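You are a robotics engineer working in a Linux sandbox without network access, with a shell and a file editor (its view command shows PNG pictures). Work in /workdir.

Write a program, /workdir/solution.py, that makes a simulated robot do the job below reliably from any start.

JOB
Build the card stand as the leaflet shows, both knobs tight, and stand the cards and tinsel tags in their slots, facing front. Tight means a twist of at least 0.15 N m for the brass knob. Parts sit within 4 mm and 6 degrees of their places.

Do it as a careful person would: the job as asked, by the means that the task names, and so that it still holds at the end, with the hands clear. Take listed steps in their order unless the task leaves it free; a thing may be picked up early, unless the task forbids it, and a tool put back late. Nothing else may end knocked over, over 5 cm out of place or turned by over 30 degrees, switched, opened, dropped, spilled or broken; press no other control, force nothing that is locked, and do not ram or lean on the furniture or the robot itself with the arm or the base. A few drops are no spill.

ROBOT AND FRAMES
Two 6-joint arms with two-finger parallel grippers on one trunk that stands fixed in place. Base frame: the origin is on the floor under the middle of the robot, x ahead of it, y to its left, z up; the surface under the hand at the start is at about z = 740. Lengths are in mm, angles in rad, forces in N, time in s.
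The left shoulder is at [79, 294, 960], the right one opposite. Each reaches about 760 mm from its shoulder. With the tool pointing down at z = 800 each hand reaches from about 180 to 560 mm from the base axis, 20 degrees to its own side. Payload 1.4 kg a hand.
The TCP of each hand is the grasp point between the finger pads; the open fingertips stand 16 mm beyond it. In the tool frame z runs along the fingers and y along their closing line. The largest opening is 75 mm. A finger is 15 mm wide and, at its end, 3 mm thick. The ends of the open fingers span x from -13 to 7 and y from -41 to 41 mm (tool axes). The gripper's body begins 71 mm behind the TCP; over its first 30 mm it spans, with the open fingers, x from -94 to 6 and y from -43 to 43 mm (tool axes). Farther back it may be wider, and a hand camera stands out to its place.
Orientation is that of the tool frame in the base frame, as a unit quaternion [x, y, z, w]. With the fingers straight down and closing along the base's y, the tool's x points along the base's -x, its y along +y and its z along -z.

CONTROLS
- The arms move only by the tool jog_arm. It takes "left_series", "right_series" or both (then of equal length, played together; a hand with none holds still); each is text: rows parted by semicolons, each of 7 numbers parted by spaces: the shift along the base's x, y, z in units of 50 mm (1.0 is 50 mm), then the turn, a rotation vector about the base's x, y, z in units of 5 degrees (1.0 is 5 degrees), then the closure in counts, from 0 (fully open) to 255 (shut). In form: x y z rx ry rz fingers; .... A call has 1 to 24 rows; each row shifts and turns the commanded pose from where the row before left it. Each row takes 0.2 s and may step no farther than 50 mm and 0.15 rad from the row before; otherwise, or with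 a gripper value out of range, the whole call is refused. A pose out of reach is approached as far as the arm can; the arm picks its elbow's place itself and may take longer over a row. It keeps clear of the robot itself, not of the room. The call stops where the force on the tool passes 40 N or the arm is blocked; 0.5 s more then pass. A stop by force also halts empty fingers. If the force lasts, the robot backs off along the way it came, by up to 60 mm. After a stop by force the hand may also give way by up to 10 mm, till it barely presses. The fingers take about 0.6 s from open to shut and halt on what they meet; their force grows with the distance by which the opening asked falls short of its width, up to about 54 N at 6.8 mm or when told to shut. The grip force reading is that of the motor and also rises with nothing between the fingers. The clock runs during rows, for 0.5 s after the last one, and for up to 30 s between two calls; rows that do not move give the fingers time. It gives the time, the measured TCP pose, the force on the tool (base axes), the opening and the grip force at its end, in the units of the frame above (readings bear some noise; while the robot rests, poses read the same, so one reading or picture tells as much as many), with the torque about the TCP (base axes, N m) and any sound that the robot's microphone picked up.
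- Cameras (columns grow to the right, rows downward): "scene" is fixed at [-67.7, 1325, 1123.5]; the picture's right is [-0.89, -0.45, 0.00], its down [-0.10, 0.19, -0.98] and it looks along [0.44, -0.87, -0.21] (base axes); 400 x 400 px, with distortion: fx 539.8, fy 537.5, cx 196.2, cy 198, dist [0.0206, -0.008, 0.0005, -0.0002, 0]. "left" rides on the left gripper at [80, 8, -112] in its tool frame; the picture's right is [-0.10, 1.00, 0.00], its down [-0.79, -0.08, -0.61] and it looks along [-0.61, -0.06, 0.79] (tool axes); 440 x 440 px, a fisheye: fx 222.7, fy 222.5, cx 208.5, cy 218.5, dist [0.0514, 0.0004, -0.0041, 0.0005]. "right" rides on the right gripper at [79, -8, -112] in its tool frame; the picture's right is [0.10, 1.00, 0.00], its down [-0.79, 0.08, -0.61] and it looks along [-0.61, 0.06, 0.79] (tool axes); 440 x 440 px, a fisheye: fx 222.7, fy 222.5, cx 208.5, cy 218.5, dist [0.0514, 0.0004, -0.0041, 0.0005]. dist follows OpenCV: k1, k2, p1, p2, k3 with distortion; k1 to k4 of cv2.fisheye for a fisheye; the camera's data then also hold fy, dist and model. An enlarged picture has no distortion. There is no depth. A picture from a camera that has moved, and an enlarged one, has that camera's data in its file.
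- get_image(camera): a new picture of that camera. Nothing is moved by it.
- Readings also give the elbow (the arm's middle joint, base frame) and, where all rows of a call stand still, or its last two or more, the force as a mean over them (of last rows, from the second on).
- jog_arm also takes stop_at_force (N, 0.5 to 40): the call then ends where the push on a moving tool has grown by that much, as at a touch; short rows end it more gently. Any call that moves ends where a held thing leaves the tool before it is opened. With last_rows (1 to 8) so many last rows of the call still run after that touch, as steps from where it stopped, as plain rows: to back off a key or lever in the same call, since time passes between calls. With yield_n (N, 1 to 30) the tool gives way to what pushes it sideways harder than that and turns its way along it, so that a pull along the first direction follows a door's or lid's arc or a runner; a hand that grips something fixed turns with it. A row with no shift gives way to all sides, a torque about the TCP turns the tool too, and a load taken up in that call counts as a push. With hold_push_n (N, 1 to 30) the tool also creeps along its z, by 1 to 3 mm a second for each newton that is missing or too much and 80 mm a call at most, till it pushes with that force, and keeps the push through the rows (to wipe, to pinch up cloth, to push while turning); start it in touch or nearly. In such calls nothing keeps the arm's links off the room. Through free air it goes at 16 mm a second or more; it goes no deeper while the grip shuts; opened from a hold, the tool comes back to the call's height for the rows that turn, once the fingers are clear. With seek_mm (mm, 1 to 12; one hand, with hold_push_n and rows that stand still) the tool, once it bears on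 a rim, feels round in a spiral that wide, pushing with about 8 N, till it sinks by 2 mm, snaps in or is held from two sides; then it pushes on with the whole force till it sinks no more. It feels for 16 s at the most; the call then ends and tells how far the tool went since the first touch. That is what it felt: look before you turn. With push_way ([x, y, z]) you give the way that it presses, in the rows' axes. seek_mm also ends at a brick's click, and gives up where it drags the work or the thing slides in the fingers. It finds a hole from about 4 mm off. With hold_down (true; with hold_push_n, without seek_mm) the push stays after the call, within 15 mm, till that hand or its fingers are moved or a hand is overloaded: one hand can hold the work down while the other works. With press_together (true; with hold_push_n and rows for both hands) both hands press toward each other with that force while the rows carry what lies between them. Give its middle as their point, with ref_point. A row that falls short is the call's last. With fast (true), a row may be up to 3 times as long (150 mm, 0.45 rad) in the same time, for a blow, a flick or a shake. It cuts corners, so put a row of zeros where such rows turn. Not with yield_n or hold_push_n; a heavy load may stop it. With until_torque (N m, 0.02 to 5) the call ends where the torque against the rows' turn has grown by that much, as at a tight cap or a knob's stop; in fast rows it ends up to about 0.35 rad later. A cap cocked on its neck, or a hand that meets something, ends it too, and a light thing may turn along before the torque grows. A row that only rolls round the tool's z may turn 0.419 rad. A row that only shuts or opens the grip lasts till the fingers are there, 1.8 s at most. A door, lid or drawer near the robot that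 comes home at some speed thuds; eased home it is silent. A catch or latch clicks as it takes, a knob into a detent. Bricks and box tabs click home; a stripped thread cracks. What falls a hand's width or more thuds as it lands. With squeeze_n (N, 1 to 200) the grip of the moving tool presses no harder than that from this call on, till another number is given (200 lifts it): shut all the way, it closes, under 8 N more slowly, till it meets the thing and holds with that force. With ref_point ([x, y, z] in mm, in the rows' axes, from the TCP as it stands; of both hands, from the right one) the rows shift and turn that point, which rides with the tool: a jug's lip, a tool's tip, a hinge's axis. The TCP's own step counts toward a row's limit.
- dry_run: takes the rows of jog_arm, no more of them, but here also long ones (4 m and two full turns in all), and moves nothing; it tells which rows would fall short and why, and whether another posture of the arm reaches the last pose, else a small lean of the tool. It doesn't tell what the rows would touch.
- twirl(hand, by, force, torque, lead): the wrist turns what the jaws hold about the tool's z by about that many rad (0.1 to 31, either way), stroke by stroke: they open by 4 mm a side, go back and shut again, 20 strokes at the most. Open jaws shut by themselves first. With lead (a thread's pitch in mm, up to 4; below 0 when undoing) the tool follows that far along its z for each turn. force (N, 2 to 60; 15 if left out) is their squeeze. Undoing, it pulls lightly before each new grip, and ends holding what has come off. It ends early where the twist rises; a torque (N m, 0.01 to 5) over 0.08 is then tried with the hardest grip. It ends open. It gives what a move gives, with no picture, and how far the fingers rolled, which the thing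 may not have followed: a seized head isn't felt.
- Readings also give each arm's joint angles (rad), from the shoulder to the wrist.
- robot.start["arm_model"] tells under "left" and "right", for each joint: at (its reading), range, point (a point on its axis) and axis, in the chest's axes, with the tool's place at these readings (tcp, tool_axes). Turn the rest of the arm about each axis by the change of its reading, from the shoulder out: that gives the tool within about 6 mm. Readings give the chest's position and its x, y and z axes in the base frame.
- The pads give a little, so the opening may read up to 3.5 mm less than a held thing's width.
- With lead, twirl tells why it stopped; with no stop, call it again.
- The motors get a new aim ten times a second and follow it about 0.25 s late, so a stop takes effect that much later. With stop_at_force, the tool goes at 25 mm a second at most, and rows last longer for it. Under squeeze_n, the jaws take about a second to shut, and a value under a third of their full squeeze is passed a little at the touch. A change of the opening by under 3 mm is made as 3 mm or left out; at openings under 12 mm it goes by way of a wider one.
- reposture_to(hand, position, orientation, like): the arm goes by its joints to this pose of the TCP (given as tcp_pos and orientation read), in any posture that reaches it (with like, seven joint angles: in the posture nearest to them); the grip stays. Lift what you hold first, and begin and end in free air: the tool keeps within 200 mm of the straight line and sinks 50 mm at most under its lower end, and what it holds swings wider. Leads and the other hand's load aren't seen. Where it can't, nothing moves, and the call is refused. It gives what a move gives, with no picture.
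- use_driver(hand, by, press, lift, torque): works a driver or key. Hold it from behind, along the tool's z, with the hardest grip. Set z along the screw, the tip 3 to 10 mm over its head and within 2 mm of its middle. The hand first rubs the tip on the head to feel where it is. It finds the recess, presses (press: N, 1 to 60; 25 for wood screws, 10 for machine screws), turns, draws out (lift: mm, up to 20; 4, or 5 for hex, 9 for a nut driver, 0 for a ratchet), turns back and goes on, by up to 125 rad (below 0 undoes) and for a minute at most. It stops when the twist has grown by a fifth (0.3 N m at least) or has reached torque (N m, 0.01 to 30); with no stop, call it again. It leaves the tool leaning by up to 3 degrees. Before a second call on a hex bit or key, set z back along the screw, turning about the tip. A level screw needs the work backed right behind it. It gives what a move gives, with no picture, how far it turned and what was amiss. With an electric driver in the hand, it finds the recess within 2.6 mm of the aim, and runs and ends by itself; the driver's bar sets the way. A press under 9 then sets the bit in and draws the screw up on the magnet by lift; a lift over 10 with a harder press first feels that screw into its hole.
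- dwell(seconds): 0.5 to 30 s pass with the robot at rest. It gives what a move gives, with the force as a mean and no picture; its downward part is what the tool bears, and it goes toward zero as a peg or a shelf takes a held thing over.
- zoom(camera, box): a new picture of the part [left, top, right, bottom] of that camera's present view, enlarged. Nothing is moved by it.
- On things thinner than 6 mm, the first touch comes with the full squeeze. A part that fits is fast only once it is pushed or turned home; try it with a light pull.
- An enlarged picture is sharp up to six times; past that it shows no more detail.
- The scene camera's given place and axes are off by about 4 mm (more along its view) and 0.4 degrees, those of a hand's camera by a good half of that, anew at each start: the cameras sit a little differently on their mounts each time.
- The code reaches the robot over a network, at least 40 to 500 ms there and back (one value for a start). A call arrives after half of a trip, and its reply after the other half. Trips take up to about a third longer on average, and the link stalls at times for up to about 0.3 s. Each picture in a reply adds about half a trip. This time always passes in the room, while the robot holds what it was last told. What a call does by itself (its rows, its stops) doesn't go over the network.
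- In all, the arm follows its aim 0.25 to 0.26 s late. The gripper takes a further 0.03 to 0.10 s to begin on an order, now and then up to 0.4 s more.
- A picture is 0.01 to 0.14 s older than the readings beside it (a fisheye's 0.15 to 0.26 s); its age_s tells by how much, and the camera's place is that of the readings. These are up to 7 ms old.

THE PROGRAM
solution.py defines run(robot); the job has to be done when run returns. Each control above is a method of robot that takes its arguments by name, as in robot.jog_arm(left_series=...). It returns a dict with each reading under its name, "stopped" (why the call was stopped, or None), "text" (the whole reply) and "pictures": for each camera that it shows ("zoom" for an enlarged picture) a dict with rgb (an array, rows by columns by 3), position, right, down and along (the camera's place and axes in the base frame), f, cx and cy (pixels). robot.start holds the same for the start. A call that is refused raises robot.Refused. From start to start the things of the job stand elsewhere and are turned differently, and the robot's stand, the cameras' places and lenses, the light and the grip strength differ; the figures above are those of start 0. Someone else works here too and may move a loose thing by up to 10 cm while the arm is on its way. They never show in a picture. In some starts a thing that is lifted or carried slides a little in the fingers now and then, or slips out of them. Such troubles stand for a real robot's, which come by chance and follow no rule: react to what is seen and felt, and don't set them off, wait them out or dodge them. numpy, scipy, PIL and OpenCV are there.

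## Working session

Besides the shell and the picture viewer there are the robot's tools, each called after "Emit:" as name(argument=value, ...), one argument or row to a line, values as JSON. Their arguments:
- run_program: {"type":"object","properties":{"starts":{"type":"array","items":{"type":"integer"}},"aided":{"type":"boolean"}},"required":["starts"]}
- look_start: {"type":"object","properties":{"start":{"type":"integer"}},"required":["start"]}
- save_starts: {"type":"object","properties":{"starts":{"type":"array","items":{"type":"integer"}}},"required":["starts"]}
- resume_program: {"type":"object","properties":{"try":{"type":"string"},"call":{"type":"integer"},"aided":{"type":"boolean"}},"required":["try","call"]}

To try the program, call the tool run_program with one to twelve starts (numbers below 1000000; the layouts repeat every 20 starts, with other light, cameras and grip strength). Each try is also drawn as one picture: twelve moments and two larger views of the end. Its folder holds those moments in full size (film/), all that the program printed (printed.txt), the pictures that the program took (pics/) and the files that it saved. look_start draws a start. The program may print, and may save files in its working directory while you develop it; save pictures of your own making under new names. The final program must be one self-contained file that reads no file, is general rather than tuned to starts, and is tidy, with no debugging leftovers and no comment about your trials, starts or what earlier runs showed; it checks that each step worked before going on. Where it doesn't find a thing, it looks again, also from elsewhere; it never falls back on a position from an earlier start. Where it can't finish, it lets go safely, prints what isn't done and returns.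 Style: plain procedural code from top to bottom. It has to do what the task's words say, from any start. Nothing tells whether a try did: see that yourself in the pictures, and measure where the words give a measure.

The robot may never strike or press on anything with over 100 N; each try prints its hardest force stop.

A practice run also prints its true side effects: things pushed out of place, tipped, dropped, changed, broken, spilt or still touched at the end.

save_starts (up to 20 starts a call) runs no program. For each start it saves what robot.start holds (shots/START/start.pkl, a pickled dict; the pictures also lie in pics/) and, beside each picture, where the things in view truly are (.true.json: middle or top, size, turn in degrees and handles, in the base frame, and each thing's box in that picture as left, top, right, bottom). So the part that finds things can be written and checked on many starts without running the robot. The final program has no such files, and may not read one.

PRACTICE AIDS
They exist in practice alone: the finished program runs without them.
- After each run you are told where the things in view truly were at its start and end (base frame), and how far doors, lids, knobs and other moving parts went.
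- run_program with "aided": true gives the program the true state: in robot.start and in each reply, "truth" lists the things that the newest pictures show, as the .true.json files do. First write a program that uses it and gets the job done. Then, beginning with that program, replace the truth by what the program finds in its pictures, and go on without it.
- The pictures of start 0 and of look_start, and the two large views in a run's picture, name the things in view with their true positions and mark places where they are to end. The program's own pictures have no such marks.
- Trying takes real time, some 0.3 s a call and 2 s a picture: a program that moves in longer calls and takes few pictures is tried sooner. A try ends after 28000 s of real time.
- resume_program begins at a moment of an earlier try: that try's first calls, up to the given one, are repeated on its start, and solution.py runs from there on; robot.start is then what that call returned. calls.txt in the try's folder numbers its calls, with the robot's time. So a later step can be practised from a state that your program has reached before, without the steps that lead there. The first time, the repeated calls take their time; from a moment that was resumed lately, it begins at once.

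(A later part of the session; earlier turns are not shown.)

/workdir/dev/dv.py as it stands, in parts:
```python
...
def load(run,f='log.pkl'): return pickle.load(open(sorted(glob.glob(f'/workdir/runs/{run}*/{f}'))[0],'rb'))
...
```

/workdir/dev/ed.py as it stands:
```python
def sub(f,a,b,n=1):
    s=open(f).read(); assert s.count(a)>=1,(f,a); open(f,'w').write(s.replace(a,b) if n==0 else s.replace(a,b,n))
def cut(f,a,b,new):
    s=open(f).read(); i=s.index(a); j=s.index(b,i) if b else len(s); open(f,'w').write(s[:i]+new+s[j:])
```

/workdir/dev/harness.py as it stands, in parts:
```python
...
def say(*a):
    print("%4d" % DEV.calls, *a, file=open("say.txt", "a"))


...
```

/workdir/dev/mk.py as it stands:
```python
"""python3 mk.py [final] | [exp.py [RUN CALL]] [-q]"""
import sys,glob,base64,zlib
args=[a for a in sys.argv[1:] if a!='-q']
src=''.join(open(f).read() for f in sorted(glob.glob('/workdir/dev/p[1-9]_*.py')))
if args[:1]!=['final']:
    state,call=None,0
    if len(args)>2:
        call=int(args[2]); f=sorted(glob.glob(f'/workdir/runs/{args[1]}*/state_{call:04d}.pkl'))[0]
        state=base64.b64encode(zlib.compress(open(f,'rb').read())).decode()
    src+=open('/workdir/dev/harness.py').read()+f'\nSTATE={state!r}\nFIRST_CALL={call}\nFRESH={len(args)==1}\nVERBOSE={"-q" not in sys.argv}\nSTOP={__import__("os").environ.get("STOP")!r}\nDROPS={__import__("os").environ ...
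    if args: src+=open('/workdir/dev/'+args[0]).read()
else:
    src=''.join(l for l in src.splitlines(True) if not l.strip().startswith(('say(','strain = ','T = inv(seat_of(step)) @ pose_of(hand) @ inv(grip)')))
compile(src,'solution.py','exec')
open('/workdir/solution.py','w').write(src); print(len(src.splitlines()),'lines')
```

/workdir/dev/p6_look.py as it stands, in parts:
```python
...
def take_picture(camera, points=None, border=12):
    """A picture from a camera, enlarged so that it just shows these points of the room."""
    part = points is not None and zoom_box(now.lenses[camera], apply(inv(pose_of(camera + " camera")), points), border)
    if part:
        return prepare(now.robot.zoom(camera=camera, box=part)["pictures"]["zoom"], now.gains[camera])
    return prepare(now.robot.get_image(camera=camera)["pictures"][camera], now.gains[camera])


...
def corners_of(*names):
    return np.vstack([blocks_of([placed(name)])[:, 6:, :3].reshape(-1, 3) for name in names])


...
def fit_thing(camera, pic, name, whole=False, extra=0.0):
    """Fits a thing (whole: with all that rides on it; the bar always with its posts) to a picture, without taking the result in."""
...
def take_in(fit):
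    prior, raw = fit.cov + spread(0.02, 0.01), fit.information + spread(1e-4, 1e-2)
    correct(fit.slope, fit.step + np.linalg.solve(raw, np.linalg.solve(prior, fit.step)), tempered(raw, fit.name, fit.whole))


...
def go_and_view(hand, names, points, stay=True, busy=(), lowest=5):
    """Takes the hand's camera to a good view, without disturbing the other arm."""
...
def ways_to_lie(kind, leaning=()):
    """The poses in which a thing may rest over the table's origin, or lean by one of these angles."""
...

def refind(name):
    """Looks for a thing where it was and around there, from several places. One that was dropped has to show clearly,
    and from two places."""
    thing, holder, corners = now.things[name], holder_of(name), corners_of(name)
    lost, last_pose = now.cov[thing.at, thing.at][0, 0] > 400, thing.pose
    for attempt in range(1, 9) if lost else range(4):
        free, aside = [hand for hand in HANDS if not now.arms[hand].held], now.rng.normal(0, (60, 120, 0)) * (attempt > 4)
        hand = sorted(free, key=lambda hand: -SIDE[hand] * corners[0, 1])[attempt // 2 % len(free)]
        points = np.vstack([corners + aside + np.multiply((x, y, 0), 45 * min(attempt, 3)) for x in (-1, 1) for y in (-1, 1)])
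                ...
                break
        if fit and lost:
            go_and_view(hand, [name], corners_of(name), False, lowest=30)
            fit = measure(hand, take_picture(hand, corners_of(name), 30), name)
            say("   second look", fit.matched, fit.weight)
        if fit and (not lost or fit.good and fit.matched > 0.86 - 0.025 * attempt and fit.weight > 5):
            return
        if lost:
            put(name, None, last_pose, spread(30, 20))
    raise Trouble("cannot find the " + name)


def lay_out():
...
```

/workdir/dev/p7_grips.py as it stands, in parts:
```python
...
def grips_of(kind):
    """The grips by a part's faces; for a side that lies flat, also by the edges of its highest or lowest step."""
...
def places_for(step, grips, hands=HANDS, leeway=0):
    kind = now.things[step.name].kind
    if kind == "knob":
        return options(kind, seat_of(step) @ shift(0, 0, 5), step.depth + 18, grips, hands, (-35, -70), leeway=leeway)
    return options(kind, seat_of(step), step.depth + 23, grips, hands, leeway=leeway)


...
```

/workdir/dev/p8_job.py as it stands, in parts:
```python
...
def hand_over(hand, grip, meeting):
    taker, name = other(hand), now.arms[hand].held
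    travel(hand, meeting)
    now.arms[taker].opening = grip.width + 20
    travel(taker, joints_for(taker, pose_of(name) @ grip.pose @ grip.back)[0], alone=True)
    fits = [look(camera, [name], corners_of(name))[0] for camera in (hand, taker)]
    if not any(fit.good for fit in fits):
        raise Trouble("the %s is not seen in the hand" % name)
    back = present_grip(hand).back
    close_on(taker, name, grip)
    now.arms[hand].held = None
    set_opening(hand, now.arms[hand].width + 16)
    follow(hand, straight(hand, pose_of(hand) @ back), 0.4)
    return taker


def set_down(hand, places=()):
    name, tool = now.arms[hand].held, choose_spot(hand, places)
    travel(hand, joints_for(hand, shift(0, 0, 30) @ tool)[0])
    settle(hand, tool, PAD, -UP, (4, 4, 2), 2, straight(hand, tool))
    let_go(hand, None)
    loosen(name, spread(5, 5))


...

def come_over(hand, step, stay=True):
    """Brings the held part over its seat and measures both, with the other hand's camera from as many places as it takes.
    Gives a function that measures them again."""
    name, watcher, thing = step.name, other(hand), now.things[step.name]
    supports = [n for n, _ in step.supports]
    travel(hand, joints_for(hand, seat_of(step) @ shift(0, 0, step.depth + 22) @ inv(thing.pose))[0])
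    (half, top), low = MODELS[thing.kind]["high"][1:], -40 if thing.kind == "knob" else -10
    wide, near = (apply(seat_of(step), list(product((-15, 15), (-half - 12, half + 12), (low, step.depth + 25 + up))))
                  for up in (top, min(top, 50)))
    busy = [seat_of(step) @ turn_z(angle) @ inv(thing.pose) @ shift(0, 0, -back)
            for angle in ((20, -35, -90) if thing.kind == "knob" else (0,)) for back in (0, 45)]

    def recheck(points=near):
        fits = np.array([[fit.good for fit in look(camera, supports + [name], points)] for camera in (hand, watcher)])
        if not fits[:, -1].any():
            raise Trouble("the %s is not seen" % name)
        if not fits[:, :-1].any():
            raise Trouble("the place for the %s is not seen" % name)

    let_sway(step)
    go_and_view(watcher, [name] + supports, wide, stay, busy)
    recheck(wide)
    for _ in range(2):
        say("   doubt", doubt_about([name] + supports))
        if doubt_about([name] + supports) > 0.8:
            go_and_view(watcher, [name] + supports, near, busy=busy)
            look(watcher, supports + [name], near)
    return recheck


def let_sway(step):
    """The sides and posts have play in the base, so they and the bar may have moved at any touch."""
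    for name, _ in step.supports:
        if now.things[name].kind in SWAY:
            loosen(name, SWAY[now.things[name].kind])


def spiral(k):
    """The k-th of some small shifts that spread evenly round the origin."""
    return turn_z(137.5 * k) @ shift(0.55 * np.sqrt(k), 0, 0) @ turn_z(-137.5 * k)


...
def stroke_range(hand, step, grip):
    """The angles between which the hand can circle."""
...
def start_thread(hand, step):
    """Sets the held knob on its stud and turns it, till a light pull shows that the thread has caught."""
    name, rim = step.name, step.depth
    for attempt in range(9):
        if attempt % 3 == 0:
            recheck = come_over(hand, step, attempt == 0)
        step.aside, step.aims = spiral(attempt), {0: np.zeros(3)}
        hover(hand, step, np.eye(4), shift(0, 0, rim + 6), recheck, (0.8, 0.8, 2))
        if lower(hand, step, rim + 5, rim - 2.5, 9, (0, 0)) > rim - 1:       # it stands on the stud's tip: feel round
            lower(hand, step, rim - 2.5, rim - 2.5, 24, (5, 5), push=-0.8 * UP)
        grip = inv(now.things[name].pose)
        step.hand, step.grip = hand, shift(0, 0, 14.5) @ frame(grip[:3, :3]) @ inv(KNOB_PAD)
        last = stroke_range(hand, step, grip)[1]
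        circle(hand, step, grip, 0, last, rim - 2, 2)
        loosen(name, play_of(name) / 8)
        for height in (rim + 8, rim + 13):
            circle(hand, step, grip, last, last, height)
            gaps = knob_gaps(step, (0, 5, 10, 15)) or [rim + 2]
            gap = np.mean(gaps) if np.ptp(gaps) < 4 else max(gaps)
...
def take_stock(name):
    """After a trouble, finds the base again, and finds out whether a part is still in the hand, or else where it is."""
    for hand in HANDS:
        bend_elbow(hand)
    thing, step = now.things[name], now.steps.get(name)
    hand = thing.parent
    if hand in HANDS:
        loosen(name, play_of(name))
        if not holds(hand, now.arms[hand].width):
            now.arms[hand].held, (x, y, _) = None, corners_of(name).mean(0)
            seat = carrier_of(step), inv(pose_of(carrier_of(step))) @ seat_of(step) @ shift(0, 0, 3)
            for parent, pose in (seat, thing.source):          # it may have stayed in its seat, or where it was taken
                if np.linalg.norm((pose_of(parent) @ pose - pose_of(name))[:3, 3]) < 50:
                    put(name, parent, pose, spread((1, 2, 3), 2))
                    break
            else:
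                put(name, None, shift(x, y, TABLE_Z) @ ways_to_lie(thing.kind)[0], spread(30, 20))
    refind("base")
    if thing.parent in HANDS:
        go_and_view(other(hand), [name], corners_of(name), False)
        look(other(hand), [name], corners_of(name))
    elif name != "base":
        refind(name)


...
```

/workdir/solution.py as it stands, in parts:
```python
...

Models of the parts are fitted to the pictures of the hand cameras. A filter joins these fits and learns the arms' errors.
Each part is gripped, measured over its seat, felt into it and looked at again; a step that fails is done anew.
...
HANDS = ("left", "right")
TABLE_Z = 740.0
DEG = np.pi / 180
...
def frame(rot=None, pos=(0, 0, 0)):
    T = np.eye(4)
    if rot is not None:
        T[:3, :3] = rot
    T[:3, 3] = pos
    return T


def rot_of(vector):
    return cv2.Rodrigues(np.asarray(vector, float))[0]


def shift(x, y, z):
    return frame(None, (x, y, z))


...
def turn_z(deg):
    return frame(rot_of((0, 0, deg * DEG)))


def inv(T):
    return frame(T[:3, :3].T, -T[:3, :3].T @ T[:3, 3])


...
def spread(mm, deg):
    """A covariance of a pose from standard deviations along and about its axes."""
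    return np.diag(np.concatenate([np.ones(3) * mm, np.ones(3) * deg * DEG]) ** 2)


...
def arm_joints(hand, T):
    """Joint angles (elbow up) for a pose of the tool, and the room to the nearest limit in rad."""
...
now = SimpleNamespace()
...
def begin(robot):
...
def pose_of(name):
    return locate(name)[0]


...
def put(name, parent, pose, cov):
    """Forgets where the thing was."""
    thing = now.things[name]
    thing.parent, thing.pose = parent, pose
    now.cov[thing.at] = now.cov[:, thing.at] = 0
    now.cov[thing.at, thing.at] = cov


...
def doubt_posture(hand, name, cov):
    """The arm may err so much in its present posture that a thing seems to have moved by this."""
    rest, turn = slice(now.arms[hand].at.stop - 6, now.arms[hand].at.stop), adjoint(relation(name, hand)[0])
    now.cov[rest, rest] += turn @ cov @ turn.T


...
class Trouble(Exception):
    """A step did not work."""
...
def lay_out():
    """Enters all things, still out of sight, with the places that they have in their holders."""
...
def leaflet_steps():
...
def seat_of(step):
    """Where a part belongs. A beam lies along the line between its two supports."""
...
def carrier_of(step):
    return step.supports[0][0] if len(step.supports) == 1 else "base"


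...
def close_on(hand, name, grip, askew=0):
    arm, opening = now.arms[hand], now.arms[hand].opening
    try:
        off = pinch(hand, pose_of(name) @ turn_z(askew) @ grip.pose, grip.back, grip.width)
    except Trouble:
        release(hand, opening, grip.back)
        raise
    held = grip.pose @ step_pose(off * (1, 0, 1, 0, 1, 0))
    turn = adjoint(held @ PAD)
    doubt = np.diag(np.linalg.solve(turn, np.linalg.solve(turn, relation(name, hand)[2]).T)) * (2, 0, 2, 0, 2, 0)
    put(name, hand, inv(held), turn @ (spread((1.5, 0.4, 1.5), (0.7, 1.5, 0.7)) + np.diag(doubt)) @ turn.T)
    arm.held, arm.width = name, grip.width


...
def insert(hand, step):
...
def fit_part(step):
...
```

```bash
cd /workdir/dev; grep -n "^def refind" p*.py; python3 - <<'E'
from ed import sub
sub('p8_job.py','''def come_over(hand, step, stay=True):''','''def find_bar(hand, points):
    """A stretched arm may err by centimetres, so the hand that brings a knob first searches widely for the bar."""
    pic, extra = take_picture(hand, points, 30), spread(10, 0.7)
    near, far = fit_thing(hand, pic, "bar"), fit_thing(hand, pic, "bar", extra=extra)
    if far.good and far.matched > max(0.55, near.matched + 0.15):
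        doubt_posture(hand, "bar", extra)
        take_in(far)


def come_over(hand, step, stay=True):''')
sub('p8_job.py','''    let_sway(step)
    go_and_view(watcher, [name] + supports, wide, stay, busy)''','''    let_sway(step)
    if thing.kind == "knob":
        find_bar(hand, wide)
    go_and_view(watcher, [name] + supports, wide, stay, busy)''')
sub('p8_job.py','''        step.aside, step.aims = spiral(attempt), {0: np.zeros(3)}
''','''        step.aside, step.aims = spiral(attempt), {0: np.zeros(3)}
        if attempt % 3 == 0 and stroke_range(hand, step, inv(now.things[name].pose))[1] > -20:
            set_down(hand, places_for(step, grips_of("knob")))
            raise Trouble("the %s hand cannot turn the %s in this grip" % (hand, name))
''')
sub('p8_job.py','''            now.arms[hand].held, (x, y, _) = None, corners_of(name).mean(0)
''','''            now.arms[hand].held = None
''')
sub('p8_job.py','''                put(name, None, shift(x, y, TABLE_Z) @ ways_to_lie(thing.kind)[0], spread(30, 20))
''','''                mark_fallen(name)
''')
sub('p6_look.py','''def refind(name):''','''def mark_fallen(name):
    """Takes a thing to lie somewhere below where it was."""
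    x, y, _ = corners_of(name).mean(0)
    put(name, None, shift(x, y, TABLE_Z) @ ways_to_lie(now.things[name].kind)[0], spread(30, 20))


def refind(name):''')
sub('p6_look.py','''            put(name, None, last_pose, spread(30, 20))
    raise Trouble("cannot find the " + name)''','''            put(name, None, last_pose, spread(30, 20))
    if thing.kind == "knob" and now.whim > 2.5:
        mark_fallen(name)
    raise Trouble("cannot find the " + name)''')
E
python3 mk.py final; diff ../bak/final_068/solution.py ../solution.py; sed -n '/^def lay_out/,/^def [a-z_]*(/p' p6_look.py; sed -n '/^def leaflet_steps/,/^def [a-z_]*(/p' p7_grips.py; sed -n '/^def zoom_box/,/^def [a-z_]*(/p;/^def read_pose/,/^def [a-z_]*(/p;/^def read_joints/,/^def [a-z_]*(/p;/^def arm_moved/,/^def [a-z_]*(/p' p*.py; sed -n 83,106p p8_job.py; ls ../shots | head -3; ls ../shots/12 2>/dev/null
```

```text
p6_look.py:271:def refind(name):
2536 lines
1328a1329,1334
> def mark_fallen(name):
>     """Takes a thing to lie somewhere below where it was."""
>     x, y, _ = corners_of(name).mean(0)
>     put(name, None, shift(x, y, TABLE_Z) @ ways_to_lie(now.things[name].kind)[0], spread(30, 20))
> 
> 
1366a1373,1374
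>     if thing.kind == "knob" and now.whim > 2.5:
>         mark_fallen(name)
2101a2110,2118
> def find_bar(hand, points):
>     """A stretched arm may err by centimetres, so the hand that brings a knob first searches widely for the bar."""
>     pic, extra = take_picture(hand, points, 30), spread(10, 0.7)
>     near, far = fit_thing(hand, pic, "bar"), fit_thing(hand, pic, "bar", extra=extra)
>     if far.good and far.matched > max(0.55, near.matched + 0.15):
>         doubt_posture(hand, "bar", extra)
>         take_in(far)
> 
> 
2121a2139,2140
>     if thing.kind == "knob":
>         find_bar(hand, wide)
2260a2280,2282
>         if attempt % 3 == 0 and stroke_range(hand, step, inv(now.things[name].pose))[1] > -20:
>             set_down(hand, places_for(step, grips_of("knob")))
>             raise Trouble("the %s hand cannot turn the %s in this grip" % (hand, name))
2432c2454
<             now.arms[hand].held, (x, y, _) = None, corners_of(name).mean(0)
---
>             now.arms[hand].held = None
2439c2461
<                 put(name, None, shift(x, y, TABLE_Z) @ ways_to_lie(thing.kind)[0], spread(30, 20))
---
>                 mark_fallen(name)
def lay_out():
    """Enters all things, still out of sight, with the places that they have in their holders."""
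    for k, kind in enumerate(["base", "rack", "post tray", "red rail", "green rail", "blue rail", "bar"]):
        add_thing(kind, kind, None, shift(3000 + 500 * k, 0, 0), spread(1, 1))
    in_slot = spread((0.6, 0.7, 0.3), (0.2, 2.0, 0.5))
    for k in range(2):
        add_thing("side %d" % k, "side", "rack", shift(80 * k, 0, 6), in_slot)
        add_thing("post %d" % k, "post", "post tray", shift(44 * k - 22, 99, 13) @ turn_x(90), spread((1, 0.5, 2), (0.3, 0.5, 1)))
        add_thing("knob %d" % k, "knob", "post tray", shift(22 - 44 * k, -136, 8), spread((1, 1, 0.5), (1, 1, 0.1)))
    for k in range(7):
        add_thing("tag %d" % k, "white tag", "rack", shift(43 * k - 17.5, 123, 6) @ turn_y(-1), in_slot)
    for kind, x, y in (("navy card", 175, 0), ("yellow card", 230, 0), ("winter card", 292, 43)):
        add_thing(kind, kind, "rack", shift(x, y, 6), in_slot)


def survey():
def leaflet_steps():
    steps = [make_step("side %d" % k, [("base", shift(-18.3, y, SIDE_FOOT) @ turn_z(90))], 22 - SIDE_FOOT)
             for k, y in enumerate((118, -118))]
    for name, y, top in (("red rail", 40, 40), ("green rail", 0, 78), ("blue rail", -40, 116)):
        steps.append(make_step(name, [("side %d" % k, shift(0, y, top - 14) @ turn_z(-90)) for k in range(2)], 14))
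    steps += [make_step("post %d" % k, [("base", shift(65, y, POST_FOOT))], 56 - POST_FOOT) for k, y in enumerate((148, -148))]
    steps.append(make_step("bar", [("post %d" % k, shift(0, 0, 170)) for k in range(2)], 28))
    steps += [make_step("knob %d" % k, [("bar", shift(0, y, 20))], 8) for k, y in enumerate((148, -148))]
    steps.append(make_step("winter card", [("bar", shift(0, 0, 20 - SLOT_DEPTH))], SLOT_DEPTH))
    tags = {kind: [name for name, thing in now.things.items() if thing.kind == kind] for kind in ("green tag", "white tag")}
    rows = [("blue rail", ["navy card", "yellow card"], (75, -75), 2), ("green rail", tags["green tag"], (79, 0, -79), 1),
            ("red rail", tags["white tag"], (118.5, 39.5, -39.5, -118.5), 0)]
    for rail, names, places, lean in rows:
        # Leaning forward within the slot's play keeps the hand off the cards behind.
        steps += [make_step(name, [(rail, shift(0, y, 26 - SLOT_DEPTH) @ turn_y(-lean))], SLOT_DEPTH) for name, y in zip(names, places)]
    return steps


def seat_of(step):
def read_pose(hand):
    return frame(Rotation.from_quat(now.reply[hand + "_orientation"]).as_matrix(), now.reply[hand + "_tcp_pos"])


def read_joints(hand):
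def read_joints(hand):
    return np.array(now.reply[hand + "_joint angles"])[[0, 1, 3, 4, 5, 6]]


def begin(robot):
def arm_moved(hand, turned):
    """The part of the arm's error that no model explains drifts as the joints turn."""
    arm = now.arms[hand]
    keep, rest = np.exp(-turned / 0.5), slice(arm.at.stop - 6, arm.at.stop)
    arm.error[-6:] *= keep
    now.cov[rest] *= keep
    now.cov[:, rest] *= keep
    now.cov[rest, rest] += np.diag(ARM_SPREAD[-6:] ** 2) * (1 - keep ** 2) + spread(0.25, 0.05) * (turned > 0)


def doubt_arms(part):
def zoom_box(lens, points, border=12):
    """The square of a camera's view that just holds these points, if it is worth enlarging."""
    size = lens["image"].shape[0]
    uv = np.clip(project(lens, points), 0, size)
    side = int(max(np.ptp(uv, axis=0).max() + 2 * border, 80))
    left, top = (int(v) for v in np.clip((uv.min(0) + uv.max(0) - side) / 2, 0, size - side))
    return [left, top, left + side, top + side] if side < 245 else None


def take_picture(camera, points=None, border=12):
def pick_up(name, places):
    """Grips a part and lifts it. One that sticks is set back, unless it comes free on the way. Gives the hand."""
    def hoist(low, high):
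        glide(hand, lift, pivot, ramp((0, low, 0), (0, high, 0), 12), (2.5, 2.5), period=4)
        return (pose_of(name) @ pivot - start)[2, 3]

    parent, hand = now.things[name].parent, take_hold(name, places)
    start = shift(*(pose_of(hand) @ PAD)[:3, 3])
    lift, pivot = make_step(name, [(None, start)], 0), inv(pose_of(name)) @ start
    if hoist(0, 35) < 17 and parent == "rack" or now.reply[hand + "_contact_force"][2] < -6.5:
        if hoist(30, 2) < 9:
            let_go(hand, parent)
            raise Trouble("the %s does not come free" % name)
        hoist(9, 35)
    return hand


def let_go(hand, parent):
    arm, back = now.arms[hand], present_grip(hand).back
    attach(arm.held, parent)
    arm.held = None
    release(hand, arm.width + 12, back)


0
1
10
pics
start.pkl
```

```bash
cd /workdir/runs; cat > /tmp/m/ranges.py <<'E'
import sys,glob,os,json
import numpy as np
num=lambda f:int(os.path.basename(f).split('_')[0])
for d in sys.argv[1:]:
    fs=sorted(glob.glob(d+'/pics/*_zoom.json'),key=num)
    js=[json.load(open(f)) for f in fs]
    P=np.array([j['position'] for j in js]); A=np.array([j['along'] for j in js]); N=np.array([num(f) for f in fs])
    H=np.degrees(np.arctan2(A[:,1],A[:,0])); used=set(); out=[]
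    for i in range(len(fs)):
        if i in used or P[i,2]<930 or N[i]<330: continue
        g=[k for k in range(i,len(fs)) if np.linalg.norm(P[k]-P[i])<20 and A[k]@A[i]>0.99 and N[k]-N[i]<300]
        if len(g)>=6 and N[g[-1]]-N[g[0]]>60:
            used|=set(g)
            if js[g[-1]]['f']<550: out.append('%d: %s'%(N[i],np.round(H[i-2:i+1]-H[i-3]).astype(int)))
    print(d[:3],d[-3:],*out)
E
python3 /tmp/m/ranges.py 067_* 068_*; cat > /tmp/m/mock2.py <<'E'
import sys,pickle,json,time; sys.path.insert(0,'/workdir'); sys.dont_write_bytecode=True
import solution as s, numpy as np
from solution import *
from PIL import Image
start=pickle.load(open('/workdir/shots/12/start.pkl','rb'))
f='/workdir/runs/068_start232/pics/758_zoom'; J=json.load(open(f+'.json')); J['rgb']=np.array(Image.open(f+'.png').convert('RGB'))
class R:
    def __init__(r): r.start=start; r.state=dict(start,text='',stopped=None); r.n=0
    def jog_arm(r,**k):
        r.n+=1; st=dict(r.state)
        for h in HANDS:
            if h+'_series' not in k: continue
            T=frame(Rotation.from_quat(st[h+'_orientation']).as_matrix(),st[h+'_tcp_pos'])
            for row in k[h+'_series'].split(';'):
                v=np.array(row.split(),float); T=frame(rot_of(v[3:6]*5*DEG)@T[:3,:3],T[:3,3]+50*v[:3])
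            q=arm_joints(h,T)[0]
            st[h+'_tcp_pos']=T[:3,3]; st[h+'_orientation']=Rotation.from_matrix(T[:3,:3]).as_quat(); st[h+'_joint angles']=np.insert(q,2,0)
            st[h+'_width']=max(24,75*(1-v[6]/255))
        r.state=st; return st
    def zoom(r,**k): return {'pictures':{'zoom':J}}
    def get_image(r,camera): return {'pictures':{camera:start['pictures'][camera]}}
r=R(); begin(r); lay_out(); now.table_front=200
put('base',None,shift(475,32,740)@turn_z(8),spread(1,.3)); put('post tray',None,shift(305,30,740)@turn_z(-12),spread(1,.3)); put('rack',None,shift(304,-377,740),spread(1,.3))
steps=leaflet_steps(); now.steps={t.name:t for t in steps}
for t in steps[:9]: put(t.name,carrier_of(t),inv(pose_of(carrier_of(t)))@seat_of(t),spread(.5,.2))
ok=SimpleNamespace(good=True,matched=1,weight=20); s.measure=lambda *a,**k:ok
step=steps[9]; real=s.stroke_range; count=[0]
def forced(*a):
    count[0]+=1; v=real(*a); print('range',v); return [0,0] if count[0]==1 else v
s.stroke_range=forced; s.knob_gaps=lambda *a:[6]
ft=s.fit_thing
def spy(c,p,n,whole=False,extra=0.0):
    fit=ft(c,p,n,whole,extra); print('fit',n,np.ndim(extra),round(fit.matched,2))
    if np.ndim(extra): fit.good,fit.matched,fit.step=True,.9,fit.step*0
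    return fit
s.fit_thing=spy
for k in range(2):
    t=time.time()
    try: fit_part(step); print('fitted')
    except Trouble as e: print('Trouble:',e)
    print(now.things['knob 1'].parent,pose_of('knob 1')[:3].round(1)[:,2:].T,r.n,round(time.time()-t))
mark_fallen('knob 1'); print(pose_of('knob 1')[:3,3])
E
OMP_NUM_THREADS=1 python3 /tmp/m/mock2.py
```

```text
067 192 445: [-42 -84  29]
067 193 469: [-45 -90  35] 650: [-44 -89  19]
067 194 461: [-44 -90  19] 660: [-37 -74  34]
067 195 392: [-44 -90  29] 573: [-42 -85   9]
067 196 424: [-45 -91  24] 609: [-37 -75  19]
067 197 576: [-45 -89   9] 766: [-44 -88  29]
067 198
067 199 380: [-44 -89  24] 594: [-44 -88  49]
067 200 456: [-43 -88  33] 631: [-44 -89  24]
067 201 423: [-44 -89  24] 604: [-42 -85  44]
067 202 407: [-44 -89  19] 618: [-45 -90  20]
067 203 398: [-42 -86  29] 574: [-45 -90   9]
068 192 501: [-42 -84  34] 718: [-40 -81  23]
068 204 405: [-45 -90  25] 601: [-42 -85  34]
068 205 381: [-44 -89  34] 550: [-37 -74  19]
068 206 435: [-38 -78  34] 632: [-32 -65   9]
068 207 477: [-40 -80  29] 678: [-42 -85  19]
068 208 444: [-41 -84  39] 636: [-45 -89  15]
068 209 446: [-45 -90  54] 622: [-40 -80  30]
068 210 546: [-39 -80  24] 761: [-41 -82  19]
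068 211 486: [-43 -87  29] 650: [-149 -149    0] 723: [-155    0    0]
068 212 438: [-42 -83  30] 647: [170   0 170]
068 213 423: [-46 -91  35] 611: [-37 -75  19]
068 232 615: [-36 -73  55]
fit bar 0 0.3
fit bar 2 0.3
range [20, -90]
Trouble: the right hand cannot turn the knob 1 in this grip
None [[ 0.000e+00  0.000e+00  1.000e+00]
 [ 3.172e+02 -6.000e-01  7.498e+02]] 14 17
fit knob 1 0 0.48
fit knob 1 0 0.33
fit knob 1 0 0.43
fit knob 1 0 0.26
fit knob 1 0 0.29
fit knob 1 0 0.34
fit knob 1 0 0.28
fit knob 1 0 0.0
fit knob 1 0 0.2
fit knob 1 0 0.14
fit knob 1 0 0.24
fit knob 1 0 0.38
fit knob 1 0 0.41
fit knob 1 0 0.35
fit knob 1 0 0.38
fit knob 1 0 0.3
fit knob 1 0 0.44
fit knob 1 0 0.0
fit knob 1 0 0.36
fit knob 1 0 0.62
fit knob 1 0 0.45
fit knob 1 0 0.55
fit knob 1 0 0.5
fit knob 1 0 0.5
fit knob 1 0 0.43
fit knob 1 0 0.49
fit knob 1 0 0.31
fit knob 1 0 0.0
fit knob 1 0 0.0
fit knob 1 0 0.44
fit knob 1 0 0.43
fit knob 1 0 0.67
fit knob 1 0 0.62
fit knob 1 0 0.0
fit knob 1 0 0.0
fit knob 1 0 0.0
fit knob 1 0 0.0
fit knob 1 0 0.0
fit knob 1 0 0.0
fit knob 1 0 0.0
fit knob 1 0 0.0
Trouble: cannot find the knob 1
None [[ 0.000e+00  0.000e+00  1.000e+00]
 [ 3.172e+02 -6.000e-01  7.498e+02]] 20 2
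[ 3.17252231e+02 -6.17931672e-01  7.40000000e+02]
```

```bash
cd /workdir/dev; python3 - <<'E'
from ed import sub
sub('p8_job.py','inv(now.things[name].pose))[1] > -20:','inv(now.things[name].pose))[1] > -35:')
E
python3 mk.py final; cd ..; mkdir -p bak/final_069; cp solution.py dev/p[1-9]_*.py bak/final_069/; md5sum solution.py; grep -c "say(" solution.py; python3 -B -c "import solution"
```

```text
2536 lines
d88f7ab4bfa4714c7caa8bc125353b1b  solution.py
0
```

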